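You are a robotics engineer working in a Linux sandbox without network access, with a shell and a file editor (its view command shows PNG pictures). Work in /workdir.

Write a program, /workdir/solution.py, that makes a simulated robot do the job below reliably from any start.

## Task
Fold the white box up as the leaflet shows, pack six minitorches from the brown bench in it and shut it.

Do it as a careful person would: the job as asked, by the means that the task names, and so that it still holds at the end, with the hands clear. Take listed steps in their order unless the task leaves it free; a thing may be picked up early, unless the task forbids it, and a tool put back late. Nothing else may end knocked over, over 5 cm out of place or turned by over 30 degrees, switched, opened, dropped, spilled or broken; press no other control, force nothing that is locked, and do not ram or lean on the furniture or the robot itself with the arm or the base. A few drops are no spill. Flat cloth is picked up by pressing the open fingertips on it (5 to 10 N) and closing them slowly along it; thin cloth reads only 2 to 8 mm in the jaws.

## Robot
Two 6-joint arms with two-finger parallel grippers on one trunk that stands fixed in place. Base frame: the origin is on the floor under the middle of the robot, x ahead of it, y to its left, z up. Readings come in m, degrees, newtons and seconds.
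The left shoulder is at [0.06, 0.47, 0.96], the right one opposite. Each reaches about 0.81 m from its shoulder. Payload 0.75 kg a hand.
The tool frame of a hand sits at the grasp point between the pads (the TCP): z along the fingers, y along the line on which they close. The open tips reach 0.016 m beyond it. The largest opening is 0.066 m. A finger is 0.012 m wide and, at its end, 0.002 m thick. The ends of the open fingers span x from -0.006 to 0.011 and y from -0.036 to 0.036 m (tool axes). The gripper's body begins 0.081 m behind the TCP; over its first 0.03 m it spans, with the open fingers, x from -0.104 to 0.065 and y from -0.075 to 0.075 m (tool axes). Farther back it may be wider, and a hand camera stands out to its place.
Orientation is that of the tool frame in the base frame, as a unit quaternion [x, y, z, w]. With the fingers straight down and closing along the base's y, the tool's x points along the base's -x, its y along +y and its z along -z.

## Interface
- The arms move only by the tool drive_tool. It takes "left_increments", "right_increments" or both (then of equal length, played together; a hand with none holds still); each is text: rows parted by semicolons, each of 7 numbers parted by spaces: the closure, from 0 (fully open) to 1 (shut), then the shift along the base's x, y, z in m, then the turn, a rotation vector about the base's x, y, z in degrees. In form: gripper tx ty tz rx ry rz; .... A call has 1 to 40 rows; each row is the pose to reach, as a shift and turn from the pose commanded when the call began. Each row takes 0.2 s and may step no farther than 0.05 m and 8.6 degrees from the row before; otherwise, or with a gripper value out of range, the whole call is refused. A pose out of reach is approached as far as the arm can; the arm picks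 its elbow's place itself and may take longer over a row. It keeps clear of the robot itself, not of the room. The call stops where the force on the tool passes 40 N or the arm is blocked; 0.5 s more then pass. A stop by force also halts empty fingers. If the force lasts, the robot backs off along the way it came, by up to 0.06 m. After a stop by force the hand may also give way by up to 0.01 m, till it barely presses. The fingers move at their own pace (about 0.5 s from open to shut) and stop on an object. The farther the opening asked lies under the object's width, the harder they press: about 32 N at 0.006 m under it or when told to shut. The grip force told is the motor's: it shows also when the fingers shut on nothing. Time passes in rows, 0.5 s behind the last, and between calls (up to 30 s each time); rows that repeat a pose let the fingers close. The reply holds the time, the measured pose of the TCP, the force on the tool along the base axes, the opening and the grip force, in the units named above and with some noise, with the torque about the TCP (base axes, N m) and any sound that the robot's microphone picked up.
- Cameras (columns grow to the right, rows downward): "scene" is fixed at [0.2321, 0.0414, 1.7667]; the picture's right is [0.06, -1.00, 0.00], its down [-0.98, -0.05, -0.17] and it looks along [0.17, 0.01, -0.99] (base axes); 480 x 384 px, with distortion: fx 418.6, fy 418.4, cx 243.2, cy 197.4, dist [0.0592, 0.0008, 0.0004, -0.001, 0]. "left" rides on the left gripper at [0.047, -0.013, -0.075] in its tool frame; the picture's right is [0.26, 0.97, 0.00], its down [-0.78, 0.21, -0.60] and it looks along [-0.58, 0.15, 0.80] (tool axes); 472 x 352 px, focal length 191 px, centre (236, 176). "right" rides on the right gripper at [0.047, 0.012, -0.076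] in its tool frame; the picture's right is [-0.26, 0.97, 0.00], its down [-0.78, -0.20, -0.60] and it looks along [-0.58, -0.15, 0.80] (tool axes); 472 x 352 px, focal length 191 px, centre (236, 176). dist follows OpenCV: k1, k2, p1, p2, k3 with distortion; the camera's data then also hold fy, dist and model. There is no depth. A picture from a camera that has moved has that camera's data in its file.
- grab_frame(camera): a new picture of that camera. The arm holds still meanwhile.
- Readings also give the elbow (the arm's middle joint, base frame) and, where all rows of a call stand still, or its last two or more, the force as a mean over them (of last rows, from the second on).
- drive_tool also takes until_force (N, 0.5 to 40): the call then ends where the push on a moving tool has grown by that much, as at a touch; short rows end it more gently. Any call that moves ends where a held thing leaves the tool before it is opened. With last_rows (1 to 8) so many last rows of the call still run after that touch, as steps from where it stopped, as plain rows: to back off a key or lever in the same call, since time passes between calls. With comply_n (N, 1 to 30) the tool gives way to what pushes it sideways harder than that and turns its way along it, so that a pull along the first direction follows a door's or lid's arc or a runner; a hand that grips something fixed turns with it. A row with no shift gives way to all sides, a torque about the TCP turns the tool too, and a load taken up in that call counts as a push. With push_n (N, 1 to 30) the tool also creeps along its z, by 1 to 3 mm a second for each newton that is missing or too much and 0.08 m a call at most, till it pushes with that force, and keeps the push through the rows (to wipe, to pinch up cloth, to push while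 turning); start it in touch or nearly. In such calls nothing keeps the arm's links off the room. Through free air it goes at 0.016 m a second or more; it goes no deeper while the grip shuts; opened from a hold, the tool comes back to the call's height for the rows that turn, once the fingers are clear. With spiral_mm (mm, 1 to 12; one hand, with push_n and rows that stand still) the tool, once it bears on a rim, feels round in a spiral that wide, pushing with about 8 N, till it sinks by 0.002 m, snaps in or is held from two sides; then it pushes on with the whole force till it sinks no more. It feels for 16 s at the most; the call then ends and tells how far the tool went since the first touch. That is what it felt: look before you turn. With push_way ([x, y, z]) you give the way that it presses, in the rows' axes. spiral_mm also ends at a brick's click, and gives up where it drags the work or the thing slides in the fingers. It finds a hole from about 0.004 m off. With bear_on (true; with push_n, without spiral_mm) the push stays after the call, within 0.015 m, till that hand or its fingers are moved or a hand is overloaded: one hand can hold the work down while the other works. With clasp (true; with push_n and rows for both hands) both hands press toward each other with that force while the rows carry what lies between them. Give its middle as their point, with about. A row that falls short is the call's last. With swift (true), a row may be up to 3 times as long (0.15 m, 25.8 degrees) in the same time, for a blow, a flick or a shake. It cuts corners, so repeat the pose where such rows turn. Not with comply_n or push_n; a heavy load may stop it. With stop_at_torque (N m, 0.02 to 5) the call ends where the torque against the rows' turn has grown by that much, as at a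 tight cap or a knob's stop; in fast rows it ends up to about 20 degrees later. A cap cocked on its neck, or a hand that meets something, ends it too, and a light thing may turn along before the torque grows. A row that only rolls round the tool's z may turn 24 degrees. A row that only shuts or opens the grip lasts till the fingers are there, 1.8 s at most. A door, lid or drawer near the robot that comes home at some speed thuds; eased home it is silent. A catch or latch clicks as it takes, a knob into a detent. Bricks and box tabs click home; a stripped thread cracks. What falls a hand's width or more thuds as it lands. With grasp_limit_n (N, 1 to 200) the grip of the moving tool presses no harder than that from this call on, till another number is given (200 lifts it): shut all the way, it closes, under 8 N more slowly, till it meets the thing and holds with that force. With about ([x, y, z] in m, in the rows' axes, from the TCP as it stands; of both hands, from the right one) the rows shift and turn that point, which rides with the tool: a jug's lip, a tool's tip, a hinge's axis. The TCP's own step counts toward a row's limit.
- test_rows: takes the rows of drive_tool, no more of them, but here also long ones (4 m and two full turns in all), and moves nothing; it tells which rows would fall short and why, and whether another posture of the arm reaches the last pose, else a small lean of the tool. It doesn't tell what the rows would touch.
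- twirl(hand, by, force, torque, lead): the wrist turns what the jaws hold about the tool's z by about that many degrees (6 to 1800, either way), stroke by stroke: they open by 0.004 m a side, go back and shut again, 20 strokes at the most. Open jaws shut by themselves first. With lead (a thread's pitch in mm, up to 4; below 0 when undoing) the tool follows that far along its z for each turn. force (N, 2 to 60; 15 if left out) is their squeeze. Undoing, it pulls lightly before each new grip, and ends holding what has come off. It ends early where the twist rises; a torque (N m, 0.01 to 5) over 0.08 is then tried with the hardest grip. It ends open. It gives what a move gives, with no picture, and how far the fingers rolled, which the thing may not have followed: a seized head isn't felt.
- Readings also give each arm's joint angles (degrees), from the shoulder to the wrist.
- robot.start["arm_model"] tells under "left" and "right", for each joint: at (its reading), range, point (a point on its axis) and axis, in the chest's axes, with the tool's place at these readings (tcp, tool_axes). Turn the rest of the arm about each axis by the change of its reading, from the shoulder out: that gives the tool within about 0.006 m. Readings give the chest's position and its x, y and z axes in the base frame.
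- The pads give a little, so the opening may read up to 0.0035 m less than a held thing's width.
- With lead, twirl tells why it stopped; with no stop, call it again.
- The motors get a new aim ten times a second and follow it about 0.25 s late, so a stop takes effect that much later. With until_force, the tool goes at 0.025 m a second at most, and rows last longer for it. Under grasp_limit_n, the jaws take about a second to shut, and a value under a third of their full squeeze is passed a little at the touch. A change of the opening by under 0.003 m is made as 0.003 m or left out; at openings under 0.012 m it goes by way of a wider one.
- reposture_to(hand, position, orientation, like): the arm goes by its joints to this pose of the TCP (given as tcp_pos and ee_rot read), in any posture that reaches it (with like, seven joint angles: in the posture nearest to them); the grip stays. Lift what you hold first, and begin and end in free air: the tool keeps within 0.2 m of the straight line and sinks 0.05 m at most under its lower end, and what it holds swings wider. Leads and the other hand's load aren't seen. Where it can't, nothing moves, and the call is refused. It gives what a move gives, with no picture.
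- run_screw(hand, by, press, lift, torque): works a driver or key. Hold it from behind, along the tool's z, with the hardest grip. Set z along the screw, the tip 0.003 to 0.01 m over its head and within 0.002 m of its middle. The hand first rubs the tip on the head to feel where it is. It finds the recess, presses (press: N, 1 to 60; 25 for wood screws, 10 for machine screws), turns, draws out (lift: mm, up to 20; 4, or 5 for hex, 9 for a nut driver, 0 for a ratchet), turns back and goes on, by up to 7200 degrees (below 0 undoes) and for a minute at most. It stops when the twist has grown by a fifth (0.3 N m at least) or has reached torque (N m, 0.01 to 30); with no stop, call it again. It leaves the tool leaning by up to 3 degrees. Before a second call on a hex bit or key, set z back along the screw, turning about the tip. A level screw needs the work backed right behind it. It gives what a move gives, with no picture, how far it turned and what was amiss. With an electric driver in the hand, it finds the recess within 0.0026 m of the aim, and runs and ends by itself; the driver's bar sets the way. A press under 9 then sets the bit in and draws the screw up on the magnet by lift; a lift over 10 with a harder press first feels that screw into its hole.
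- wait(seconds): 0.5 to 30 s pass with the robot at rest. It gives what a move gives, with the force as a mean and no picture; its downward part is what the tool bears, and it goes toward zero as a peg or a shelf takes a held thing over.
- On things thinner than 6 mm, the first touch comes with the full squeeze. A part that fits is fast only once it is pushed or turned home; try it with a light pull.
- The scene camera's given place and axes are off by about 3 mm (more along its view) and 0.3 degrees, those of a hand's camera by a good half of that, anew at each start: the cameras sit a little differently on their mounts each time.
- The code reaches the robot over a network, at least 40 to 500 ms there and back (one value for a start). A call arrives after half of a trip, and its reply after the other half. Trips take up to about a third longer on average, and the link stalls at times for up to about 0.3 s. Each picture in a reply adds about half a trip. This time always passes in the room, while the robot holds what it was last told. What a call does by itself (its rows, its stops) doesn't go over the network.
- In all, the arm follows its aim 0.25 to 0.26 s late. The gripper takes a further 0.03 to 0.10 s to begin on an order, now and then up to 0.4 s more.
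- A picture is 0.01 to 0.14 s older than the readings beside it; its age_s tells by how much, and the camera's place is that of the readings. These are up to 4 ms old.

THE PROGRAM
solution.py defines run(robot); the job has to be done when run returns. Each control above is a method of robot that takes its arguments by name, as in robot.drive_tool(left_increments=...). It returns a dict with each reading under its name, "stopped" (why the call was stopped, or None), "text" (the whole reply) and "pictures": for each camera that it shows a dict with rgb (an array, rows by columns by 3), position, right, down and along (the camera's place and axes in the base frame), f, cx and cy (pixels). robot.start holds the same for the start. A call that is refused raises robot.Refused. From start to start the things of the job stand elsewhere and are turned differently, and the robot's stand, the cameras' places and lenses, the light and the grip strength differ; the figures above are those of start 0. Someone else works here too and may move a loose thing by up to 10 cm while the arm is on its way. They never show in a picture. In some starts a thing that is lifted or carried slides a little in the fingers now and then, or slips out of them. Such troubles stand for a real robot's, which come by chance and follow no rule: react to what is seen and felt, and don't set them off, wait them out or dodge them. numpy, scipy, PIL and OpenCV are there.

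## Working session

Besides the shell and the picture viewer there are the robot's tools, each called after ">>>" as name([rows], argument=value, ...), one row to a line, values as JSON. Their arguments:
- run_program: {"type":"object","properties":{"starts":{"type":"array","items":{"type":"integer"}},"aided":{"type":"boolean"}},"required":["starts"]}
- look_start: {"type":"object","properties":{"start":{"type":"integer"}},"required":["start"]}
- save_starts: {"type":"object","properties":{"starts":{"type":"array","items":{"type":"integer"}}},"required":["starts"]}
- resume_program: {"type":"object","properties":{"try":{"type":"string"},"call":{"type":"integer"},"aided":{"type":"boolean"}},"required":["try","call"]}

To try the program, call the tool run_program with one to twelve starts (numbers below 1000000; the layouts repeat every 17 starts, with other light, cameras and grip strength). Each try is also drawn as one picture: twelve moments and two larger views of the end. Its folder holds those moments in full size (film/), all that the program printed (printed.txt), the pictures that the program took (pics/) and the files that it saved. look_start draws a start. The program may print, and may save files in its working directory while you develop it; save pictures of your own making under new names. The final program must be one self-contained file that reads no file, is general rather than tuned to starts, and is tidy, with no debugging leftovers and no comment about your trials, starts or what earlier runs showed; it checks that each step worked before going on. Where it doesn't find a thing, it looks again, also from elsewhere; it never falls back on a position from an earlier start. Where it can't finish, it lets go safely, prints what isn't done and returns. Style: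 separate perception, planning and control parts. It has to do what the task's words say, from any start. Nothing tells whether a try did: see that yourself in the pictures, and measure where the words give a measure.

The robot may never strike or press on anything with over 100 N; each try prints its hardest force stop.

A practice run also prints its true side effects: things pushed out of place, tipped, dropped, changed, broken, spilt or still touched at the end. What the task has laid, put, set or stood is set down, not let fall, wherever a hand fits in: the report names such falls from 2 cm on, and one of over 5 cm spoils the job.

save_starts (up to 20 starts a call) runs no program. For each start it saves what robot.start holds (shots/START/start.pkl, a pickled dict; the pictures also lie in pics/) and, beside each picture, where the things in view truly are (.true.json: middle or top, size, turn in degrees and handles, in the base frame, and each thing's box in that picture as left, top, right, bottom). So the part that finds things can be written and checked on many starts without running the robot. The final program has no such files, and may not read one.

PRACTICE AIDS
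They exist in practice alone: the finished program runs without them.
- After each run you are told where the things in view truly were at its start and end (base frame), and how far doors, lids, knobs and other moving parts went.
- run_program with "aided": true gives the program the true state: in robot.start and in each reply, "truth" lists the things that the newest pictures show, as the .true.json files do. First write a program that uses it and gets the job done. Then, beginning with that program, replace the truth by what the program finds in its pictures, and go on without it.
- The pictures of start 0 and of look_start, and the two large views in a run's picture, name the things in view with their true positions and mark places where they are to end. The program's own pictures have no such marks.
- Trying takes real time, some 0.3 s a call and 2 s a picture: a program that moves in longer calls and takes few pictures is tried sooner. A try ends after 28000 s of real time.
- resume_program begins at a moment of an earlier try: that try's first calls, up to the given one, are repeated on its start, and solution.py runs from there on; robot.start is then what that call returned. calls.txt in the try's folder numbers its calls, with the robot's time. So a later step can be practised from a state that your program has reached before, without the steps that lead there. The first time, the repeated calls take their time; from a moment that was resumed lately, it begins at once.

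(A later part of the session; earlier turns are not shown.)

```bash
cd /workdir && cat src/a_geom.py src/b_see.py
```

```text
import functools
import itertools
import re

import cv2
import numpy as np
from scipy.ndimage import map_coordinates
from scipy.spatial import ConvexHull
from scipy.spatial.transform import Rotation

MM = 0.001
HANDS = ("left", "right")
BENCH = 0.74
UP = np.array([0.0, 0.0, 1.0])


class Trouble(Exception):
    """A step that could not be brought about."""


# ======================================================================================
# Geometry (poses are 4 x 4 matrices, in metres)
# ======================================================================================

def unit(v):
    v = np.asarray(v, float)
    return v / np.linalg.norm(v)


def cross(a, b):
    return np.array([a[1] * b[2] - a[2] * b[1], a[2] * b[0] - a[0] * b[2], a[0] * b[1] - a[1] * b[0]])


def spin(rotvec):
    return cv2.Rodrigues(np.asarray(rotvec, float))[0]


def turn(axis, degrees):
    return spin(unit(axis) * np.radians(degrees))


def rotvec(R):
    return Rotation.from_matrix(R).as_rotvec()


def pose(p=(0, 0, 0), R=None):
    T = np.eye(4)
    T[:3, 3] = p
    if R is not None:
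        T[:3, :3] = R
    return T


def inverse(T):
    return pose(-T[:3, :3].T @ T[:3, 3], T[:3, :3].T)


def carry(T, points):
    return np.asarray(points, float) @ T[:3, :3].T + T[:3, 3]


def nudge(six):
    """The pose of a small shift (first three) and turn (last three)."""
    return pose(six[:3], spin(six[3:]))


def blend(A, B, share):
    R = spin(rotvec(B[:3, :3] @ A[:3, :3].T) * share) @ A[:3, :3]
    return pose(A[:3, 3] + share * (B[:3, 3] - A[:3, 3]), R)


def axes(z, y):
    """Tool axes from the way the fingers point and, roughly, the line they close on."""
    z = unit(z)
    y = unit(np.asarray(y, float) - z * np.dot(y, z))
    return np.column_stack([cross(y, z), y, z])


def angle_between(A, B):
    return np.degrees(np.arccos(np.clip((np.trace(B[:3, :3] @ A[:3, :3].T) - 1) / 2, -1, 1)))


def sin(degrees):
    return np.sin(np.radians(degrees))


def cos(degrees):
    return np.cos(np.radians(degrees))


def wrap(radians):
    return (radians + np.pi) % (2 * np.pi) - np.pi


class Solid:
    """A convex body, kept as its corners and the planes that bound it."""

    def __init__(self, corners):
        self.corners = np.asarray(corners, float)
        hull = ConvexHull(self.corners)
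        self.planes = np.unique(hull.equations.round(7), axis=0)
        self.edges = {tuple(sorted(set(hull.simplices[i]) & set(hull.simplices[j])))
                      for i, around in enumerate(hull.neighbors) for j in around
                      if hull.equations[i, :3] @ hull.equations[j, :3] < 0.999}

    @functools.cache
    def skin(self, spacing):
        """Points along its edges."""
        ends = [self.corners[list(edge)] for edge in self.edges]
        return np.concatenate([np.linspace(a, b, int(np.linalg.norm(b - a) / spacing) + 2) for a, b in ends])

    def hit(self, origins, rays):
        """How far each ray goes till it enters; infinite where it passes by."""
        slope = np.atleast_2d(rays) @ self.planes[:, :3].T
        slope[np.abs(slope) < 1e-9] = 1e-9
        reach = -(origins @ self.planes[:, :3].T + self.planes[:, 3]) / slope
        enter = np.where(slope < 0, reach, -np.inf).max(1)
        leave = np.where(slope > 0, reach, np.inf).min(1)
        return np.where((enter < leave) & (leave > 0), enter, np.inf)

    def distance(self, points):
        """A lower bound of the distance to each point; below zero inside."""
        return (points @ self.planes[:, :3].T + self.planes[:, 3]).max(-1)


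# ======================================================================================
# Model of the arms
# ======================================================================================

JOINT_LOW = np.radians([-175, -104, 2, -175, -105, -175])
JOINT_HIGH = np.radians([175, 70, 178, 175, 126, 175])


def _about_y(a):
    c, s = np.cos(a), np.sin(a)
    return np.array([[c, 0, s], [0, 1, 0], [-s, 0, c]])


def _about_z(a):
    c, s = np.cos(a), np.sin(a)
    return np.array([[c, -s, 0], [s, c, 0], [0, 0, 1]])


class Chain:
    """Kinematics of one arm: shoulder, elbow and a spherical wrist."""

    UPPER = np.array([0.0598, 0.0, 0.3])
    FORE, HAND = 0.2996, 0.1997

    def __init__(self, side, start):
        self.sign = -1.0 if side == "left" else 1.0
        self.shoulder = np.array(start["arm_model"][side]["point"][1]) + np.array(start["chest position"])

    def links(self, q):
        """The tool's pose, the elbow, the wrist and the six joint axes."""
        upper = _about_z(self.sign * q[0]) @ _about_y(q[1])
        fore = upper @ _about_y(q[2])
        pitch = fore @ _about_z(self.sign * q[3]) @ _about_y(q[4])
        elbow = self.shoulder + upper @ self.UPPER
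        wrist = elbow + fore[:, 2] * self.FORE
        tool = pose(wrist + pitch[:, 2] * self.HAND, pitch @ _about_z(self.sign * q[5]))
        lines = np.array([self.sign * UP, upper[:, 1], upper[:, 1], self.sign * fore[:, 2], pitch[:, 1],
                          self.sign * pitch[:, 2]])
        return tool, elbow, wrist, lines

    def tool(self, q):
        return self.links(q)[0]

    def jacobian(self, q):
        tool, elbow, wrist, lines = self.links(q)
        pivots = np.array([self.shoulder, self.shoulder, elbow, wrist, wrist, wrist])
        return np.vstack([np.cross(lines, tool[:3, 3] - pivots).T, lines.T])

    def levers(self, q):
        """For each joint, the lever arms of weights at the elbow, the wrist and the tool."""
        tool, elbow, wrist, lines = self.links(q)
        pivots = np.array([self.shoulder, self.shoulder, elbow, wrist, wrist, wrist])
        out = np.array([-np.cross(lines, p - pivots)[:, 2] for p in (elbow, wrist, tool[:3, 3])]).T
        out[2:, 0] = 0
        return out

    def joints(self, T):
        """Joint angles for a pose, with the elbow up and the wrist bent down; None if too far."""
        w = T[:3, 3] - T[:3, 2] * self.HAND - self.shoulder
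        span, upper, offset = np.linalg.norm(w), np.linalg.norm(self.UPPER), np.arctan2(self.UPPER[0], self.UPPER[2])
        if not 0.08 < span < upper + self.FORE - 1e-4:
            return None
        swing = np.arctan2(w[1], w[0])
        lift = np.arctan2(np.hypot(w[0], w[1]), w[2]) - offset
        lift -= np.arccos((upper ** 2 + span ** 2 - self.FORE ** 2) / (2 * upper * span))
        bend = np.pi + offset - np.arccos((upper ** 2 + self.FORE ** 2 - span ** 2) / (2 * upper * self.FORE))
        M = (_about_z(swing) @ _about_y(lift + bend)).T @ T[:3, :3]
        return np.array([self.sign * swing, lift, bend, self.sign * np.arctan2(M[1, 2], M[0, 2]),
                         np.arccos(np.clip(M[2, 2], -1, 1)), self.sign * np.arctan2(M[2, 1], -M[2, 0])])


def joint_room(q):
    """How far joint angles are from their limits, the stretched arm and the straight wrist (radians); below zero if too near."""
    if q is None:
        return -1.0
    return min((q - JOINT_LOW - 0.05).min(), (JOINT_HIGH - 0.02 - q).min(), (q[2] - 0.35) / 3, q[4] - 0.1)


def read_pose(reply, side):
    return pose(reply[side + "_tcp_pos"], Rotation.from_quat(reply[side + "_ee_rot"]).as_matrix())


def read_joints(chain, reply, side):
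    """The joint angles of a reply, sharpened by the finer reading of the tool's pose."""
    q = np.radians(np.delete(reply[side + "_joint angles"], 2))
    tool, read = chain.tool(q), read_pose(reply, side)
    weight = 1 / np.array([0.1 * MM] * 3 + [0.0007] * 3)
    misfit = np.r_[read[:3, 3] - tool[:3, 3], rotvec(read[:3, :3] @ tool[:3, :3].T)] * weight
    J = chain.jacobian(q) * weight[:, None]
    return q + np.linalg.solve(J.T @ J + np.eye(6) / 0.0005 ** 2, J.T @ misfit)


OPEN_GAP = 0.066
FINGER = np.array([(x, y, z) for z, xs, ys in ((16, (-2.6, 7.4), (0.2, 2.2)), (-36, (-21, 19), (5, 23)),
                                               (-55, (-27, 30), (7, 26)), (-81, (-20, 26), (7, 26)))
                   for x in xs for y in ys]) * MM
TIP = np.array([2.4, 0, 16]) * MM


def finger_corners(gap, sign):
    return (FINGER + [0, gap / 2, 0]) * [1, sign, 1]


def _block(xs, ys, zs):
    return Solid(np.array([(x, y, z) for x in xs for y in ys for z in zs]) * MM)


FINGERS = {sign: Solid(finger_corners(0, sign)) for sign in (1, -1)}
RAIL = _block((-26, 30), (-77, 77), (-112, -79))
MOTOR = _block((-30, 30), (-30, 30), (-215, -112))
BULGE = _block((-106, -30), (-25, 25), (-150, -92))
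CAMERA = _block((40, 68), (-28, 28), (-105, -72))
FOREARM = _block((-28, 28), (-28, 28), (-20, 320))


TRUNK_FRONT, TRUNK_TOP = 0.171, 0.866


def hand_bodies(tool, gap):
    fingers = [(FINGERS[sign], tool @ pose([0, sign * gap / 2, 0])) for sign in (1, -1)]
    return fingers + [(solid, tool) for solid in (RAIL, MOTOR, BULGE, CAMERA)]


def arm_bodies(chain, q, tool, gap):
    _, elbow, wrist, lines = chain.links(q)
    return hand_bodies(tool, gap) + [(FOREARM, pose(elbow, axes(wrist - elbow, lines[2]))),
                                     (FOREARM, pose(chain.shoulder, axes(elbow - chain.shoulder, lines[2])))]


# ======================================================================================
# Model of the box (its frame: the middle of the floor at bench level, x across the floor's
# long side and away from the robot, y toward the lid)
# ======================================================================================

CARD = 2.7 * MM


class Panel:
    def __init__(self, parent, hinge, outward, outline):
        self.parent = parent
        self.hinge = np.array([hinge[0] * MM, hinge[1] * MM, CARD / 2])
        self.outward = np.array([*outward, 0.0])
        self.axis = cross(self.outward, UP)
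        self.outline = np.array(outline) * MM
        self.solid = Solid([(*p, z) for p in self.outline for z in (0, CARD)])
        points, along = [], []
        for a, b in zip(self.outline, np.roll(self.outline, -1, 0)):
            count = int(np.linalg.norm(b - a) / (4.5 * MM))
            for k in range(count if count > 1 else 0):
                for z in (0, CARD):
                    points.append([*(a + (b - a) * (k + 0.75) / (count + 0.5)), z])
                    along.append([*unit(b - a), 0])
        self.rim, self.rim_along = np.array(points), np.array(along)

    def fold(self, degrees):
        R = turn(self.axis, degrees)
        return pose(self.hinge - R @ self.hinge, R)


def _panels():
    def across(*half):
        return list(half) + [(-x, y) for x, y in half[::-1]]

    panels = {
        "floor": Panel(None, (0, 0), (0, 1), across((101.5, -86.5), (101.5, 86.5))),
        "front": Panel("floor", (0, -86.5), (0, -1), across((102.5, -134.7), (102.5, -86.5))),
        "ridge": Panel("front", (0, -134.7), (0, -1), across((99, -141.4), (99, -134.7))),
        "inner": Panel("ridge", (0, -141.4), (0, -1), across((96, -189), (99, -141.4))),
        "back": Panel("floor", (0, 86.5), (0, 1), across((101.5, 86.5), (101.5, 134.7))),
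        "lid": Panel("back", (0, 134.7), (0, 1), across((97.5, 134.7), (97.5, 298))),
        "flap": Panel("lid", (0, 298), (0, 1), across((92, 298), (80, 336))),
    }
    for name, s in (("near", -1), ("far", 1)):
        def sided(*outline):
            return [(s * x, y) for x, y in outline]

        panels[name + " side"] = Panel("floor", (s * 101.5, 0), (s, 0),
                                       sided((101.5, -83), (149.6, -83), (149.6, 83), (101.5, 83)))
        panels[name + " front ear"] = Panel(name + " side", (0, -83), (0, -1),
                                            sided((104, -83), (148, -83), (148, -124), (138, -144), (104, -144)))
        panels[name + " back ear"] = Panel(name + " side", (0, 83), (0, 1),
                                           sided((104, 83), (147, 83), (147, 119), (138, 137.5), (104, 137.5)))
        panels[name + " wing"] = Panel("lid", (s * 97.3, 0), (s, 0),
                                       sided((97.3, 290.5), (137, 275), (137, 182), (127.5, 163), (114, 147),
                                             (97.3, 138.5)))
    return panels


PANELS = _panels()
CREASES = [name for name in PANELS if name != "floor"]
SLOTS = [np.array([(s * 38, -81, 1.35), (s * 74, -81, 1.35)]) * MM for s in (-1, 1)]


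def unfold(angles, base=np.eye(4)):
    """Where each panel of the flat blank is carried by the given crease angles (degrees)."""
    frames = {"floor": base}
    for name in CREASES:
        frames[name] = frames[PANELS[name].parent] @ PANELS[name].fold(angles.get(name, 0.0))
    return frames


# ======================================================================================
# Perception
# ======================================================================================

def _mount(sign):
    R = np.array([[0.2564 * sign, -0.7755, -0.5769], [0.9666, 0.2057 * sign, 0.153 * sign], [0.0, -0.5968, 0.8023]])
    return pose([0.047, -0.0128 * sign, -0.0752], Rotation.from_matrix(R).as_matrix())


GOOD_FIT = 0.45
MOUNT = {"left": _mount(1), "right": _mount(-1)}


class View:
    """A picture, with its camera's lens and the place that came with it."""

    def __init__(self, name, data):
        self.name = name
        self.rgb = np.asarray(data["rgb"], np.float32)
        R = np.column_stack([data["right"], data["down"], data["along"]])
        self.told = pose(data["position"], Rotation.from_matrix(R).as_matrix())
        self.focal = np.array([data["f"], data.get("fy", data["f"])])
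        self.centre = np.array([data["cx"], data["cy"]])
        self.dist = np.asarray(data.get("dist", np.zeros(5)), float)

    def _distort(self, xy):
        k1, k2, p1, p2, k3 = self.dist
        x, y = xy[..., 0], xy[..., 1]
        r = x * x + y * y
        s = 1 + r * (k1 + r * (k2 + r * k3))
        return np.stack([x * s + 2 * p1 * x * y + p2 * (r + 2 * x * x),
                         y * s + p1 * (r + 2 * y * y) + 2 * p2 * x * y], -1)

    def pixels(self, camera, points):
        local = carry(inverse(camera), points)
        xy = local[..., :2] / np.maximum(local[..., 2:], 1e-3)
        return (self._distort(np.clip(xy, -3, 3)) if self.dist.any() else xy) * self.focal + self.centre

    def rays(self, camera, pixels):
        seen = (pixels - self.centre) / self.focal
        xy = seen.copy()
        for _ in range(4 if self.dist.any() else 0):
            xy += seen - self._distort(xy)
        return np.concatenate([xy, np.ones_like(xy[..., :1])], -1) @ camera[:3, :3].T

    def holds(self, pixels, margin=3):
        return ((pixels > margin) & (pixels < np.array(self.rgb.shape[1::-1]) - margin)).all(-1)

    def colours(self, pixels):
        at = [pixels[..., 1] - 0.5, pixels[..., 0] - 0.5]
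        return np.stack([map_coordinates(self.rgb[..., c], at, order=1, cval=np.nan) for c in range(3)], -1)

    def steps(self, pixels, normals, radius, level, allowed):
        """Along each normal, the offset of the best fall of a level; NaN where there is none.

        allowed(inner, outer) rates the colours on the two sides of a fall.
        """
        offsets = np.arange(-radius - 2.5, radius + 2.6, 0.5)
< truncated lines 385-387 >
... = (values[:, 3:-7] - values[:, 7:-3]) * allowed(colours[:, :-10], colours[:, 10:])
        fall = np.nan_to_num(fall) * (1 - 0.4 * (offsets[5:-5] / radius) ** 2)
        best = fall.argmax(1)
        rows = np.arange(len(best))
        profile = values[rows[:, None], best[:, None] + np.arange(11)]
        drop = profile[:, :1] - profile[:, -1:]
        share = np.clip((profile - profile[:, -1:]) / np.where(np.abs(drop) < 1, 1, drop), -0.2, 1.2)
        found = offsets[best] + 0.5 * (share.sum(1) - 0.5)
        good = (fall[rows, best] > 14) & (best > 0) & (best < fall.shape[1] - 1)
        return np.where(good, found, np.nan)


def robust_fit(misfit, x, information, centre, scale, sigma, rounds=4):
    """Gauss-Newton steps on misfits with outliers, under a Gaussian prior; gives x and what the data told."""
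    for _ in range(rounds):
        r = misfit(x)
        J = np.column_stack([(misfit(x + 1e-5 * e) - r) / 1e-5 for e in np.eye(len(x))])
        weight = 1 / (1 + (r / scale) ** 2) / sigma ** 2
        told = J.T @ (J * weight[:, None])
        x = x - np.linalg.solve(told + information, J.T @ (weight * r) + information @ (x - centre))
    return x, told


# Edges of an open finger in the tool's frame: the two ends, and a point on the solid side.
FINGER_EDGES = np.array([[[-2.9, 33.55, 15.3], [-25.9, 39.8, -49.65], [4, 37, -20]],
                         [[7.65, 37.9, 14.6], [18.35, 58.4, -36.3], [4, 37, -20]],
                         [[7.9, 41.05, -55.35], [18.4, 41.3, -55.2], [15, 41, -65]],
                         [[12.9, 40.4, -46.5], [18.5, 41.35, -52.45], [25, 40, -45]],
                         [[1.0, 33.35, 16.9], [5.5, 33.45, 17.1], [3, 33, 0]]]) * MM


def find_mount(view):
    """How a hand's camera truly sits on the tool, from the edges of the open fingers in its picture."""
    shares = np.linspace(0.05, 0.95, 14)[:, None]
    edges = np.concatenate([FINGER_EDGES, FINGER_EDGES * [1, -1, 1]])
    points = np.concatenate([a + shares * (b - a) for a, b, _ in edges])
    information = np.diag(1 / np.array([1.5 * MM] * 3 + [0.0025] * 3) ** 2)
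    x = np.zeros(6)
    for radius in (14, 8, 4, 3):
        camera = MOUNT[view.name] @ nudge(x)
        a, b, solid = np.moveaxis(view.pixels(camera, edges), 1, 0)
        normals = (b - a)[:, ::-1] * [1, -1] / np.linalg.norm(b - a, axis=1)[:, None]
        normals = np.repeat(normals * np.sign((normals * (solid - a)).sum(1))[:, None], len(shares), 0)
        pixels = view.pixels(camera, points)
        found = view.steps(pixels, normals, radius, lambda c: c.max(-1),
                           lambda inner, outer: (outer.max(-1) < 70) & (inner.max(-1) > outer.max(-1) + 30))
        good = np.isfinite(found)
        seen = pixels[good] + normals[good] * found[good, None]
        x, _ = robust_fit(
            lambda x: ((view.pixels(MOUNT[view.name] @ nudge(x), points[good]) - seen) * normals[good]).sum(1),
            x, information, np.zeros(6), radius / 6, 1.0)
    return MOUNT[view.name] @ nudge(x)


def first_hits(bodies, origin, rays):
    """For each ray, the index of the first of the placed solids that it meets (-1: none), and how far off."""
    depths = []
    for solid, frame in bodies:
        depths.append(solid.hit(carry(inverse(frame), origin), rays @ frame[:3, :3]))
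    depths = np.array(depths)
    nearest = depths.min(0)
    return np.where(np.isfinite(nearest), depths.argmin(0), -1), nearest


def box_outline(view, camera, frames, screens):
    """Points on the box's rims that show against the background.

    Gives their panels' indices, their places on the flat blank, their pixels and the outward normals there.
    """
    names = list(PANELS)
    owner = np.concatenate([np.full(len(PANELS[n].rim), k) for k, n in enumerate(names)])
    flat = np.concatenate([PANELS[n].rim for n in names])
    points = np.concatenate([carry(frames[n], PANELS[n].rim) for n in names])
    along = np.concatenate([PANELS[n].rim_along @ frames[n][:3, :3].T for n in names])
    pixels = view.pixels(camera, points)
    depth = carry(inverse(camera), points)[:, 2]
    tangents = view.pixels(camera, points + along * MM) - pixels
    length = np.linalg.norm(tangents, axis=1)
    keep = view.holds(pixels) & (depth > 0.02) & (length > 0.25 * view.focal[0] * MM / np.maximum(depth, 0.02))
    owner, flat, pixels, depth = owner[keep], flat[keep], pixels[keep], depth[keep]
    normals = tangents[keep, ::-1] * [1, -1] / length[keep, None]
    bodies = [(PANELS[n].solid, frames[n]) for n in names] + screens

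    def meets(offset):
        return first_hits(bodies, camera[:3, 3], view.rays(camera, pixels + normals * offset))[0]

    normals = normals * np.where(meets(0.05) == owner, -1, 1)[:, None]
    keep = (meets(-0.05) == owner) & (meets(0.05) < 0) & (meets(1.5) < 0) & (meets(3) < 0)
    inner = meets(-2.5)
    keep &= (inner >= 0) & (inner < len(names))
    return owner[keep], flat[keep], pixels[keep], normals[keep]


def card_on_bench(inner, outer):
    """Whether the first colours are those of card and the second those of the brown bench."""
    def warmth(c):
        return (c[..., 0] + 5) / (c[..., 2] + 5)

    return ((warmth(outer) > 1.16 * warmth(inner)) & (inner[..., 2] > 1.4 * outer[..., 2]) & (inner.min(-1) > 75)
            & (outer[..., 1] < 1.15 * outer[..., 0]) & (outer[..., 0] > 45))


def surfaces(view):
    """For each pixel: 1 where it is pale like card, -1 where it is brown like the bench, else 0."""
    rgb = cv2.GaussianBlur(view.rgb, (0, 0), 0.7) + 5
    warm, green, low = rgb[..., 0] / rgb[..., 2], rgb[..., 1] / np.sqrt(rgb[..., 0] * rgb[..., 2]), rgb.min(-1)
    white = np.percentile(low, 99.5)
    bright = (low > 0.7 * white) & (rgb.max(-1) < 252)
    if not bright.any():
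        return np.zeros_like(low)
    warm, green = np.log(warm / np.median(warm[bright])), np.abs(np.log(green / np.median(green[bright])))
    card = (np.abs(warm) < 0.15) & (green < 0.08) & (low > 0.42 * white)
    bench = (warm > 0.22) & (warm < 0.95) & (green < 0.13) & (rgb[..., 0] > 0.16 * white)
    return card.astype(np.float32) - bench


def find_box(view, camera, angles, near, yaws):
    """The place and turn (x, y, radians) at which the box's silhouette best parts card from bench."""
    cell, half = 4 * MM, 100
    xs, ys = near[0] + cell * np.arange(-half - 70, half + 71), near[1] + cell * np.arange(-half - 90, half + 91)
    grid = np.stack([*np.meshgrid(xs, ys, indexing="ij"), np.full((len(xs), len(ys)), BENCH)], -1)
    pixels = view.pixels(camera, grid).astype(np.float32) - 0.5
    top = cv2.remap(surfaces(view), pixels[..., 0], pixels[..., 1], cv2.INTER_LINEAR)
    eye, found = camera[:3, 3], []
    for yaw in yaws:
        shape = np.zeros((2 * half + 1, 2 * half + 1), np.uint8)
        for name, frame in unfold(angles, pose([*near, BENCH], _about_z(yaw))).items():
            rays = carry(frame, PANELS[name].solid.corners) - eye
            spots = (eye + rays * (BENCH - eye[2]) / rays[:, 2:])[:, :2]
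            cv2.fillConvexPoly(shape, cv2.convexHull(np.int32(16 * ((spots - near) / cell + half))[:, ::-1].copy()), 1, shift=4)
        band = np.ones((7, 7), np.uint8)
        inside, ring = shape - cv2.erode(shape, band), cv2.dilate(shape, band) - shape
        template = (0.15 * shape + inside - 1.3 * ring).astype(np.float32)
        scores = cv2.matchTemplate(top, template, cv2.TM_CCORR) / np.abs(template).sum()
        i, j = np.unravel_index(scores.argmax(), scores.shape)
        found.append((scores[i, j], xs[i + half], ys[j + half], yaw))
    return max(found)[1:]


class Belief:
    """One Gaussian estimate of the box's pose and creases, the arms' errors and the scene camera's error."""

    def __init__(self, chains):
        self.chains = chains
        self.mounts = dict(MOUNT)
        spread = {"box": [0.02, 0.02, 0.1], "creases": [1e-4] * len(CREASES),
                  "scene": [3 * MM, 3 * MM, 6 * MM, 0.005, 0.005, 0.005]}
        for side in HANDS:
            spread[side + " stand"] = [4 * MM, 4 * MM, 0.5 * MM]
            spread[side + " joints"] = np.radians([0.7, 0.7, 0.7, 1.5, 2, 3.5])
            spread[side + " flex"] = np.radians([0.4, 0.6, 0.8, 0.8])
            spread[side + " hand"] = [0.5 * MM] * 3 + [0.002] * 3
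            spread[side + " local"] = [0.6 * MM] * 3 + [0.002] * 3
        ends = np.cumsum([len(v) for v in spread.values()])
        self.at = {name: np.arange(end - len(v), end) for (name, v), end in zip(spread.items(), ends)}
        self.x = np.zeros(ends[-1])
        self.cov = np.diag(np.concatenate(list(spread.values())) ** 2)
        self.seen_from = {side: None for side in HANDS}

    # ---- what is believed

    def box(self, x=None):
        px, py, yaw = self.x[self.at["box"]] if x is None else x
        return pose([px, py, BENCH], _about_z(yaw))

    def angles(self):
        return dict(zip(CREASES, np.degrees(self.x[self.at["creases"]])))

    def angle(self, name):
        return self.angles()[name]

    def doubt(self, name):
        k = self.at["creases"][CREASES.index(name)]
        return np.degrees(np.sqrt(self.cov[k, k]))

    def frames(self):
        return unfold(self.angles(), self.box())

    def _hand_errors(self, side, q):
        """How the state bears on the error of a tool's pose, in the tool's own axes."""
        chain = self.chains[side]
        R = chain.tool(q)[:3, :3]
        J = np.kron(np.eye(2), R.T) @ chain.jacobian(q)
        H = np.zeros((6, len(self.x)))
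        H[:3, self.at[side + " stand"]] = R.T
        H[:, self.at[side + " joints"]] = J
        H[:, self.at[side + " flex"]] = (J * chain.levers(q).sum(1))[:, 1:5]
        H[:, self.at[side + " hand"]] = np.eye(6)
        H[:, self.at[side + " local"]] = np.eye(6)
        return H

    def tool(self, side, q):
        """Where the tool truly is when the joints read q."""
        return self.chains[side].tool(q) @ nudge(self._hand_errors(side, q) @ self.x)

    def joints(self, side, T):
        """What the joints must read for the tool to be truly at T; None if it is too far."""
        chain = self.chains[side]
        q = chain.joints(T)
        for _ in range(2):
            if q is not None:
                q = chain.joints(T @ inverse(nudge(self._hand_errors(side, q) @ self.x)))
        return q

    # ---- what changes it

    def _reset(self, k, value, sigma):
        self.cov[k, :] = self.cov[:, k] = 0
        self.x[k], self.cov[k, k] = value, sigma ** 2

    def place_box(self, x, y, yaw, sigma=0.01):
        for k, value, s in zip(self.at["box"], (x, y, yaw), (sigma, sigma, sigma / 0.15)):
            self._reset(k, value, s)

    def shift_box(self, shift):
        self.x[self.at["box"][:2]] += shift[:2]

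    def loosen_box(self, sigma):
        k = self.at["box"]
        self.cov[k, k] += np.array([sigma, sigma, sigma / 0.12]) ** 2

    def expect(self, name, degrees, sigma):
        self._reset(self.at["creases"][CREASES.index(name)], np.radians(degrees), np.radians(sigma))

    def _camera(self, view, q):
        """The camera's pose as a function of six error terms, and how the state bears on those."""
        if view.name == "scene":
            H = np.zeros((6, len(self.x)))
            H[:, self.at["scene"]] = np.eye(6)
            return (lambda e: view.told @ nudge(e)), H
        read = self.chains[view.name].tool(q[view.name])
        return (lambda e: read @ nudge(e) @ self.mounts[view.name]), self._hand_errors(view.name, q[view.name])

    def camera(self, view, q):
        place, H = self._camera(view, q)
        return place(H @ self.x)

    def _forget_local(self, side, q):
        if self.seen_from[side] is not None:
            keep = np.exp(-np.abs(q - self.seen_from[side]).sum() / 1.5)
            k = self.at[side + " local"]
            self.x[k] *= keep
            self.cov[k, :] *= keep
            self.cov[:, k] *= keep
            self.cov[k, k] += (1 - keep ** 2) * np.array([0.6 * MM] * 3 + [0.002] * 3) ** 2
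        self.seen_from[side] = q

    def screens(self, q, gaps):
        """The solids of both hands and forearms, where they are believed to be."""
        return [body for side in HANDS for body in arm_bodies(self.chains[side], q[side], self.tool(side, q[side]), gaps[side])]

    def observe(self, view, q, gaps, guesses=({},)):
        """Fit the box's outline in a picture, from the best of some guesses at its creases, and learn from a good fit.

        Gives the share of the outline that was found.
        """
        if view.name != "scene":
            self._forget_local(view.name, q[view.name])
        place, H = self._camera(view, q)
        loose = [name for name in CREASES if self.doubt(name) > 0.02]
        H = np.vstack([H, np.eye(len(self.x))[np.r_[self.at["box"], self.at["creases"][[CREASES.index(n) for n in loose]]]]])
        centre, spread = H @ self.x, H @ self.cov @ H.T
        information = np.linalg.inv(spread)
        screens = [b for b in self.screens(q, gaps) if b[0].distance(carry(inverse(b[1]), place(centre[:6])[:3, 3])) > 0]
        angles = self.angles()

        def frames_at(z):
            return unfold({**angles, **dict(zip(loose, np.degrees(z[9:])))}, self.box(z[6:9]))

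        def fit(z):
            for radius in (8, 5, 3, 3) if view.name == "scene" else (22, 13, 7, 4, 3):
                owner, flat, pixels, normals = box_outline(view, place(z[:6]), frames_at(z), screens)
                found = view.steps(pixels, normals, radius, lambda c: c[..., 2], card_on_bench)
                good = np.isfinite(found)
                if good.sum() < 12:
                    return 0.0, z, None
                owner, flat, normals, seen = owner[good], flat[good], normals[good], (pixels + normals * found[:, None])[good]

                def misfit(z):
                    T = np.array(list(frames_at(z).values()))[owner]
                    points = np.einsum("nij,nj->ni", T[:, :3, :3], flat) + T[:, :3, 3]
                    return ((view.pixels(place(z[:6]), points) - seen) * normals).sum(1)

                z, told = robust_fit(misfit, z, information, centre, radius / 6, 1.0, rounds=3)
            return (np.abs(misfit(z)) < 0.8).sum() / len(good), z, told

        starts = [np.r_[centre[:9], np.radians([{**angles, **guess}[name] for name in loose])] for guess in guesses]
        share, z, told = max(map(fit, starts), key=lambda result: result[0])
        if share > GOOD_FIT:
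            gain = self.cov @ H.T @ information
            self.x = self.x + gain @ (z - centre)
            self.cov = self.cov - gain @ (spread - np.linalg.inv(told + information)) @ gain.T
            self.cov = (self.cov + self.cov.T) / 2
        return share

    def search(self, view, q, yaws):
        """Take the box to be wherever the scene camera shows it best."""
        x, y, yaw = self.x[self.at["box"]]
        self.place_box(*find_box(view, self.camera(view, q), self.angles(), np.array([x, y]), yaw + np.radians(yaws)))
```

```bash
cd /workdir && cat src/c_plan.py src/d_ctl.py
```

```text
# ======================================================================================
# Planning (places are given in millimetres, in a frame that is named with them)
# ======================================================================================

NO_PUSH = np.zeros(3)
DOWN = -UP
SWING = 0
TOP = CARD / MM


class Station:
    """A pose of the tool on its way, with the opening and the push (a force at a point of the tool) wanted there.

    That point goes there in a straight line, by step metres a row; with step SWING the arm goes by its joints.
    """

    def __init__(self, T, gap=None, push=NO_PUSH, point=TIP, step=0.03, dwell=0):
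        self.T, self.gap, self.push, self.point, self.step, self.dwell = T, gap, push, point, step, dwell


def station(frame, spot, R, point=TIP / MM, gap=None, push=NO_PUSH, step=30, dwell=0):
    """The station that has a point of the tool at a spot, with the tool's axes R."""
    point = np.asarray(point, float) * MM
    return Station(frame @ pose(np.asarray(spot, float) * MM - R @ point, R), None if gap is None else gap * MM,
                   np.asarray(push, float), point, step * MM, dwell)


def raised(T, millimetres, gap=None, step=30):
    return Station(pose(UP * millimetres * MM) @ T, None if gap is None else gap * MM, step=step * MM)


def hand_axes(heading, lean=0.0, tilt=0.0, flip=1):
    """Tool axes with the fingers down and closing along a heading (degrees from x).

    The fingertips then swing toward that heading by lean, and to its left by tilt; flip turns the tool half round.
    """
    R = axes([sin(lean) * cos(tilt), sin(tilt), -cos(lean) * cos(tilt)], flip * np.array([cos(lean), 0, sin(lean)]))
    return turn(UP, heading) @ R


def low_corner(R):
    """The x, in the tool's frame, of the lower end of a fingertip."""
    return np.interp(R[2, 0], [-0.05, 0.05], [7.4, -2.6])


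def rim_points(frames, but=()):
    return np.concatenate([carry(frames[name], PANELS[name].rim[::3]) for name in PANELS if name not in but])


def body_points(bodies, spacing=0.02):
    return np.concatenate([carry(frame, solid.skin(spacing)) for solid, frame in bodies])


def clearance(bodies, points):
    """The least distance of placed solids from the bench, the trunk and the given points."""
    x, _, z = body_points(bodies).T
    least = min(z.min() - BENCH, np.maximum(x - TRUNK_FRONT, z - TRUNK_TOP).min())
    return min([least] + [solid.distance(carry(inverse(frame), points)).min() for solid, frame in bodies])


def room_along(chain, stations):
    """The least room of the joints at the stations; below zero where the wrist would have to roll past its end."""
    path = [chain.joints(s.T) for s in stations]
    room = min(map(joint_room, path))
    return room if room < 0 or np.abs(np.diff(np.array(path)[:, 5])).max(initial=0) < np.pi else -1.0


def choose(belief, side, options, stations_of, points, cost=lambda option: 0.0):
    """The option whose stations leave the most room to the joints, and to the hand's body among the points."""
    def worth(option):
        stations = stations_of(option)
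        joints = min(room_along(belief.chains[side], stations), 0.25)
        if joints < 0.04:
            return -np.inf
        room = min([0.03] + [clearance(hand_bodies(s.T, 0)[2:], points) for s in stations])
        return joints / 0.25 + 2 * room / 0.03 - cost(option) if room > 2 * MM else -np.inf

    worths = [worth(option) for option in options]
    if max(worths) == -np.inf:
        raise Trouble("the %s hand finds no way to its work" % side)
    return options[int(np.argmax(worths))]


class Lever:
    """Raises a flat panel with one hand: a fingertip stands by the crease, the other pad takes the free edge."""

    INSET = 8.0
    STROKE = 42.0

    def __init__(self, name, width, along, tilt, flip):
        panel = PANELS[name]
        self.width, self.tilt, self.flip = width, tilt, flip
        across = np.abs(panel.axis) * along * MM
        self.local = pose(panel.hinge * [1, 1, 0] + across, turn(UP, np.degrees(np.arctan2(*panel.outward[1::-1]))))

    def at(self, box, lean, span, press=0.0, height=0.0, inset=INSET, gap=None, **pace):
        """The pivot finger's tip by the crease, the other finger span away, the hand leaning inward."""
        R = hand_axes(0, lean, self.tilt, self.flip)
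        return station(box @ self.local, (-inset - 2, 0, TOP + height), R, (low_corner(R), -self.flip * (span / 2 + 2.2), 16),
                       span if gap is None else gap, DOWN * press, **pace)

    def at_edge(self, box, degrees, beyond, height, press=0.0, **pace):
        """The outer finger's tip beyond the edge of the panel as it stands, the pivot finger a little over the card."""
        R, gap = hand_axes(0, -7, self.tilt, self.flip), self.span(degrees) + 5 * (degrees >= 8)
        return station(box @ self.local, (self.width * cos(degrees) + beyond, 0, height), R,
                       (low_corner(R), self.flip * (gap / 2 + 0.2), 16), gap, DOWN * press, **pace)

    def span(self, degrees):
        return self.INSET + self.width * cos(degrees)

    def level(self):
        """The lean at which the outer finger touches the bench while the pivot finger stands on the card."""
        return -np.degrees(np.arcsin(TOP / self.span(0)))

    def extremes(self, box):
        return [self.at_edge(box, 0, 5, 75), self.at_edge(box, 0, 5, 0), self.at(box, self.STROKE, self.span(0)),
                self.at(box, 0, 3), self.at(box, 33, 3)]


def touching(s, panels, way, beyond=0.0):
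    """The station moved along a way till its fingers meet the placed panels, and so many millimetres beyond."""
    way, back = unit(way), 0.15
    fingers = hand_bodies(pose(-way * back) @ s.T, s.gap)[:2]
    reach = min(solid.hit(carry(inverse(frame), body_points(moving, 2 * MM)), sign * way @ frame[:3, :3]).min()
                for moving, still, sign in ((fingers, panels, 1), (panels, fingers, -1)) for solid, frame in still)
    s.T = pose(way * (reach - back + beyond * MM)) @ s.T
    return s


def placed(frames, *names):
    return [(PANELS[name].solid, frames[name]) for name in names]


def orientations(slants):
    """Tool axes with the fingers down: every roll, and each slant (toward x and toward y, in degrees)."""
    return [turn([1, 0, 0], y) @ turn([0, -1, 0], x) @ hand_axes(roll) for x, y in slants for roll in range(0, 360, 45)]


def pinching(frame, spot, way, flip, tilt=0.0, **how):
    """The station that has a panel between the pads: the tips at a spot of the flat blank, pointing along a way."""
    return station(frame, (*spot, TOP / 2), turn(UP, tilt) @ axes([*way, 0], [0, 0, flip]), **how)


def shifted(s, millimetres, gap=None, step=30):
    return Station(pose(np.asarray(millimetres, float) * MM) @ s.T, None if gap is None else gap * MM, step=step * MM)


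def wall_grip(box, name, along, flip, **how):
    """The station that has a side wall, upright, between the pads."""
    outward = PANELS[name].outward[0]
    return pinching(unfold({name: 90}, box)[name], (outward * 114, along), (-outward, 0), flip, **how)


def tipped(box, degrees):
    """The box with its far side lifted."""
    edge = pose([-PANELS["far side"].hinge[0], 0, 0])
    return box @ edge @ pose(R=turn([0, -1, 0], degrees)) @ inverse(edge)


class Roller:
    """Raises the front wall from below its free edge and rolls the inner wall over, with the leading finger of a hand."""

    ALONG = -175.0

    def __init__(self, across, tilt, flip):
        self.across, self.tilt, self.flip = across, tilt, flip

    def axes(self, lean):
        """The upright hand tilts along the wall for reach, the leaning one the other way so that the wrist stays bent."""
        return hand_axes(90, lean, np.interp(lean, [0, 10, 26, 42], [self.tilt, 0.7 * self.tilt, 4, 8]), self.flip)

    def spot(self, front, curl, along, tip=0.0):
        """Where a point on the inner wall's outer face is, in the frame of the level box; the ridge bends first."""
        ridge = np.interp(curl, [0, 20, 100, 180], [0, 11, 88, 90])
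        frame = unfold({"front": front, "ridge": ridge, "inner": curl - ridge}, tipped(np.eye(4), tip))["inner"]
        return carry(frame, np.array([np.interp(front, [40, 91], [35, self.across]), along, 0]) * MM) / MM

    def under(self, box, front, curl=0.0, tip=0.0, shift=(0, 0, 0), force=0.0, **how):
        """The free edge lies on the back of the shut fingers."""
        reach, lean = np.interp(front, [0, 40], [23, 16]), np.interp(front, [0, 25], [48, 56])
        return station(box, self.spot(front, curl, -189, tip) + shift, self.axes(lean),
                       (2.4, self.flip * (2.2 + 0.42 * reach), 16 - reach), 0, box[:3, :3] @ [0, 0.8, 0.6] * force, **how)

    def over(self, box, front, curl, lean, gap, force, **how):
        """The leading fingertip pushes on the inner wall."""
        R, push = self.axes(lean), box[:3, :3] @ [0, sin(front + curl) * (curl < 120), cos(min(front + curl, 230))] * force
        return station(box, self.spot(front, curl, self.ALONG), R,
                       (low_corner(R), self.flip * (gap / 2 + np.interp(curl, [70, 110], [2.2, 0.2])), 16), gap, push, 8, **how)

    def fork(self, box, height, gap, back=-88.0, lean=0.0, force=0.0, **how):
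        """The fingers stand astride the rolled wall, the trailing one at its back."""
        R = self.axes(lean)
        return station(box, (self.across, back, height), R, (low_corner(R), -self.flip * gap / 2, 16), gap, DOWN * force, 8, **how)


# ======================================================================================
# Control
# ======================================================================================

STIFFNESS = np.array([75.0, 230.0, 225.0, 60.0, 58.0, 20.0])
LEAST_GAP_CHANGE = 3.2 * MM


def servo_lag(chain, q):
    """By how much each joint's command must lead it: against its weight, and against its friction."""
    lever = chain.levers(q)
    sag = [0, 0.04 + lever[1] @ [0.22, -1.69, -1.18], -0.42, -2.2 * lever[3, 2], 0.05 - 1.8 * lever[4, 2], 0.05]
    rub = [0.22, 0.16 + 0.48 * abs(lever[1].sum()), 0.2 + 0.38 * abs(lever[2].sum()), 0.12, 0.1, 0.28]
    return np.radians(sag), np.radians(rub)


class Arm:
    """What has been asked of one arm: the joint readings wanted, and the command that should bring them."""

    def __init__(self, side, start):
        self.side = side
        self.chain = Chain(side, start)
        self.q = read_joints(self.chain, start, side)
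        self.gap = start[side + "_finger_gap"]
        self.asked_gap = OPEN_GAP
        self.restart()

    def restart(self, command=None):
        """Begin anew from a known command, or from one that is guessed to hold the arm where it is."""
        self.adrift = command is None
        self.command = self.chain.tool(self.q + 0.75 * servo_lag(self.chain, self.q)[0]) if self.adrift else command
        self.goal = self.q.copy()
        self.push, self.strain, self.slide, self.trim = NO_PUSH, np.zeros(6), np.zeros(6), np.zeros(6)

    def lead(self, q, push, point):
        """The pose to command next, so that the joints come to read q while a point of the tool pushes."""
        strain = self.chain.jacobian(q).T @ np.r_[push, cross(self.chain.tool(q)[:3, :3] @ point, push)] / STIFFNESS
        self.slide = np.clip(self.slide + (q - self.goal + strain - self.strain) / np.radians(0.04), -1, 1)
        self.trim *= np.exp(-np.abs(q - self.goal).sum() / 0.3)
        self.goal, self.push, self.strain = q, push, strain
        sag, rub = servo_lag(self.chain, q)
        return self.chain.tool(q + strain + sag + rub * self.slide + self.trim)

    def correct(self):
        """Lean the command against the error that is left."""
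        error = self.goal - self.q
        off = np.abs(error) > np.radians([0.06, 0.06, 0.08, 0.15, 0.15, 0.4])
        back = off & (np.sign(error) != np.sign(self.slide))
        self.trim += np.where(back, 0.6, 0.9) * error * off
        self.slide = np.where(back, 0.7 * np.sign(error), self.slide)

    def spell(self, rows, final):
        """The text of drive_tool for rows of (joint readings, gap, push, its point)."""
        origin, lines = self.command, []
        for q, gap, push, point in rows:
            if abs(gap - self.asked_gap) > LEAST_GAP_CHANGE or gap == final:
                self.asked_gap = gap
            self.command = self.lead(q, push, point)
            row = [1 - np.clip(self.asked_gap / OPEN_GAP, 0, 1), *(self.command[:3, 3] - origin[:3, 3]),
                   *np.degrees(rotvec(self.command[:3, :3] @ origin[:3, :3].T))]
            lines.append(" ".join("%.6f" % v for v in row))
        return ";".join(lines)


class Rig:
    """The robot with its belief: moves in true poses and takes pictures."""

    def __init__(self, robot):
        self.robot = robot
        self.reply = robot.start
        self.arms = {side: Arm(side, robot.start) for side in HANDS}
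        self.belief = Belief({side: arm.chain for side, arm in self.arms.items()})
        self.lost_hold = False

    def _take(self, reply):
        self.reply = reply
        for side, arm in self.arms.items():
            arm.q = read_joints(arm.chain, reply, side)
            arm.gap = reply[side + "_finger_gap"]

    def q(self):
        return {side: arm.q for side, arm in self.arms.items()}

    def gaps(self):
        return {side: arm.gap for side, arm in self.arms.items()}

    def squeeze(self, side):
        return self.reply[side + "_grasp_force"]

    def force(self, side):
        return np.array(self.reply[side + "_wrist_force"])

    def tool(self, side):
        return self.belief.tool(side, self.arms[side].q)

    def aimed(self, side):
        return self.belief.tool(side, self.arms[side].goal)

    def error(self, side):
        return carry(self.tool(side), TIP) - carry(self.aimed(side), TIP)

    def wait(self, seconds):
        self._take(self.robot.wait(seconds=seconds))

    def picture(self, camera):
        return View(camera, self.robot.grab_frame(camera=camera)["pictures"][camera])

    def look(self, camera, **how):
        return self.belief.observe(self.picture(camera), self.q(), self.gaps(), **how)

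    def anchor(self, side, T):
        """Go by the joints to a read pose, which makes the arm's command known."""
        self._take(self.robot.reposture_to(hand=side, position=T[:3, 3].tolist(),
                                           orientation=Rotation.from_matrix(T[:3, :3]).as_quat().tolist()))
        self.arms[side].restart(T)

    def solve(self, side, T):
        q = self.belief.joints(side, T)
        if joint_room(q) < 0:
            raise Trouble("the %s hand cannot reach %s" % (side, np.round(T[:3, 3], 3)))
        return q

    def _swing(self, side, q, end):
        """Joint readings along a straight line in joint space, easing into its end."""
        path = [self.arms[side].chain.tool(q + (end - q) * share) for share in np.linspace(0, 1, 13)]
        pace = max(max(np.linalg.norm(B[:3, 3] - A[:3, 3]) / 0.036, angle_between(A, B) / 6.8) for A, B in zip(path, path[1:]))
        count = int(np.ceil(12 * pace + 1e-3))
        return [q + (end - q) * share for share in np.r_[np.arange(1, count) / count, 1 - 0.3 / count, 1]]

    @staticmethod
    def _rows_needed(last, station):
        A, B = last.T @ pose(station.point), station.T @ pose(station.point)
        opening = 0 if None in (last.gap, station.gap) else abs(station.gap - last.gap)
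        return int(np.ceil(max(np.linalg.norm(B[:3, 3] - A[:3, 3]) / station.step, angle_between(A, B) / 6.5,
                               np.linalg.norm(station.push - last.push) / 7, opening / 0.013, 1e-3)))

    def _line(self, side, last, station, count):
        """Joint readings that lead the station's point of the tool to it in a straight line."""
        A, B = last.T @ pose(station.point), station.T @ pose(station.point)
        return [self.solve(side, blend(A, B, k / count) @ pose(-station.point)) for k in range(1, count + 1)]

    def _present(self, side):
        return Station(self.aimed(side), self.arms[side].asked_gap, self.arms[side].push)

    def track(self, side, stations, counts=None):
        last, q, rows = self._present(side), self.arms[side].goal, []
        for n, station in enumerate(stations):
            gap = last.gap if station.gap is None else station.gap
            if station.step == SWING:
                path = self._swing(side, q, self.solve(side, station.T))
            else:
                path = self._line(side, last, station, counts[n] if counts else self._rows_needed(last, station))
            for k, q in enumerate(path + path[-1:] * station.dwell, 1):
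                left = max(1 - k / len(path), 0)
                rows.append((q, gap + (last.gap - gap) * left, station.push + (last.push - station.push) * left, station.point))
            last = Station(station.T, gap, station.push)
        return rows

    def play(self, tracks, unbroken=False, **options):
        """Run rows for one hand or for both; a call that ends as a held thing leaves is taken up again, unless unbroken."""
        count = max(len(rows) for rows in tracks.values())
        tracks = {side: rows + rows[-1:] * (count - len(rows)) for side, rows in tracks.items()}
        first, self.lost_hold = 0, False
        while first < count:
            last = min(first + 40, count)
            texts = {side + "_increments": self.arms[side].spell(rows[first:last], rows[-1][1]) for side, rows in tracks.items()}
            self._take(self.robot.drive_tool(**texts, **options))
            stop = self.reply["stopped"] or ""
            if stop or "out of reach" in self.reply["text"]:
                for side in tracks:
                    self.arms[side].restart()
                if "left the tool" not in stop:
                    raise Trouble("a move was cut short (%s)" % (stop or "out of reach"))
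                self.lost_hold = True
                if unbroken:
                    return
                last = first + int(re.search(r"row (\d+)", stop).group(1)) - 1
            first = last

    def move(self, left=None, right=None, **options):
        for side, way in zip(HANDS, (left, right)):
            if way and way[0].step == SWING and self.arms[side].adrift:
                self.anchor(side, self.arms[side].command)
        self.play({side: self.track(side, way) for side, way in zip(HANDS, (left, right)) if way}, **options)

    def duet(self, left, right, **options):
        """Both hands pass their stations pair by pair."""
        ways = dict(zip(HANDS, (left, right)))
        counts = np.max([list(map(self._rows_needed, [self._present(side), *way], way)) for side, way in ways.items()], 0)
        self.play({side: self.track(side, way, list(counts)) for side, way in ways.items()}, **options)

    def go(self, side, *stations, **options):
        self.move(**{side: stations}, **options)

    def settle(self, *sides, within=1.0 * MM, tries=2):
        """In free air, bring the fingertips to where they are aimed."""
        for _ in range(tries):
            off = [side for side in sides if np.linalg.norm(self.error(side)) > within]
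            if not off:
                return
            for side in off:
                self.arms[side].correct()
            self.play({side: [(self.arms[side].goal, self.arms[side].asked_gap, NO_PUSH, TIP)] for side in off})
```

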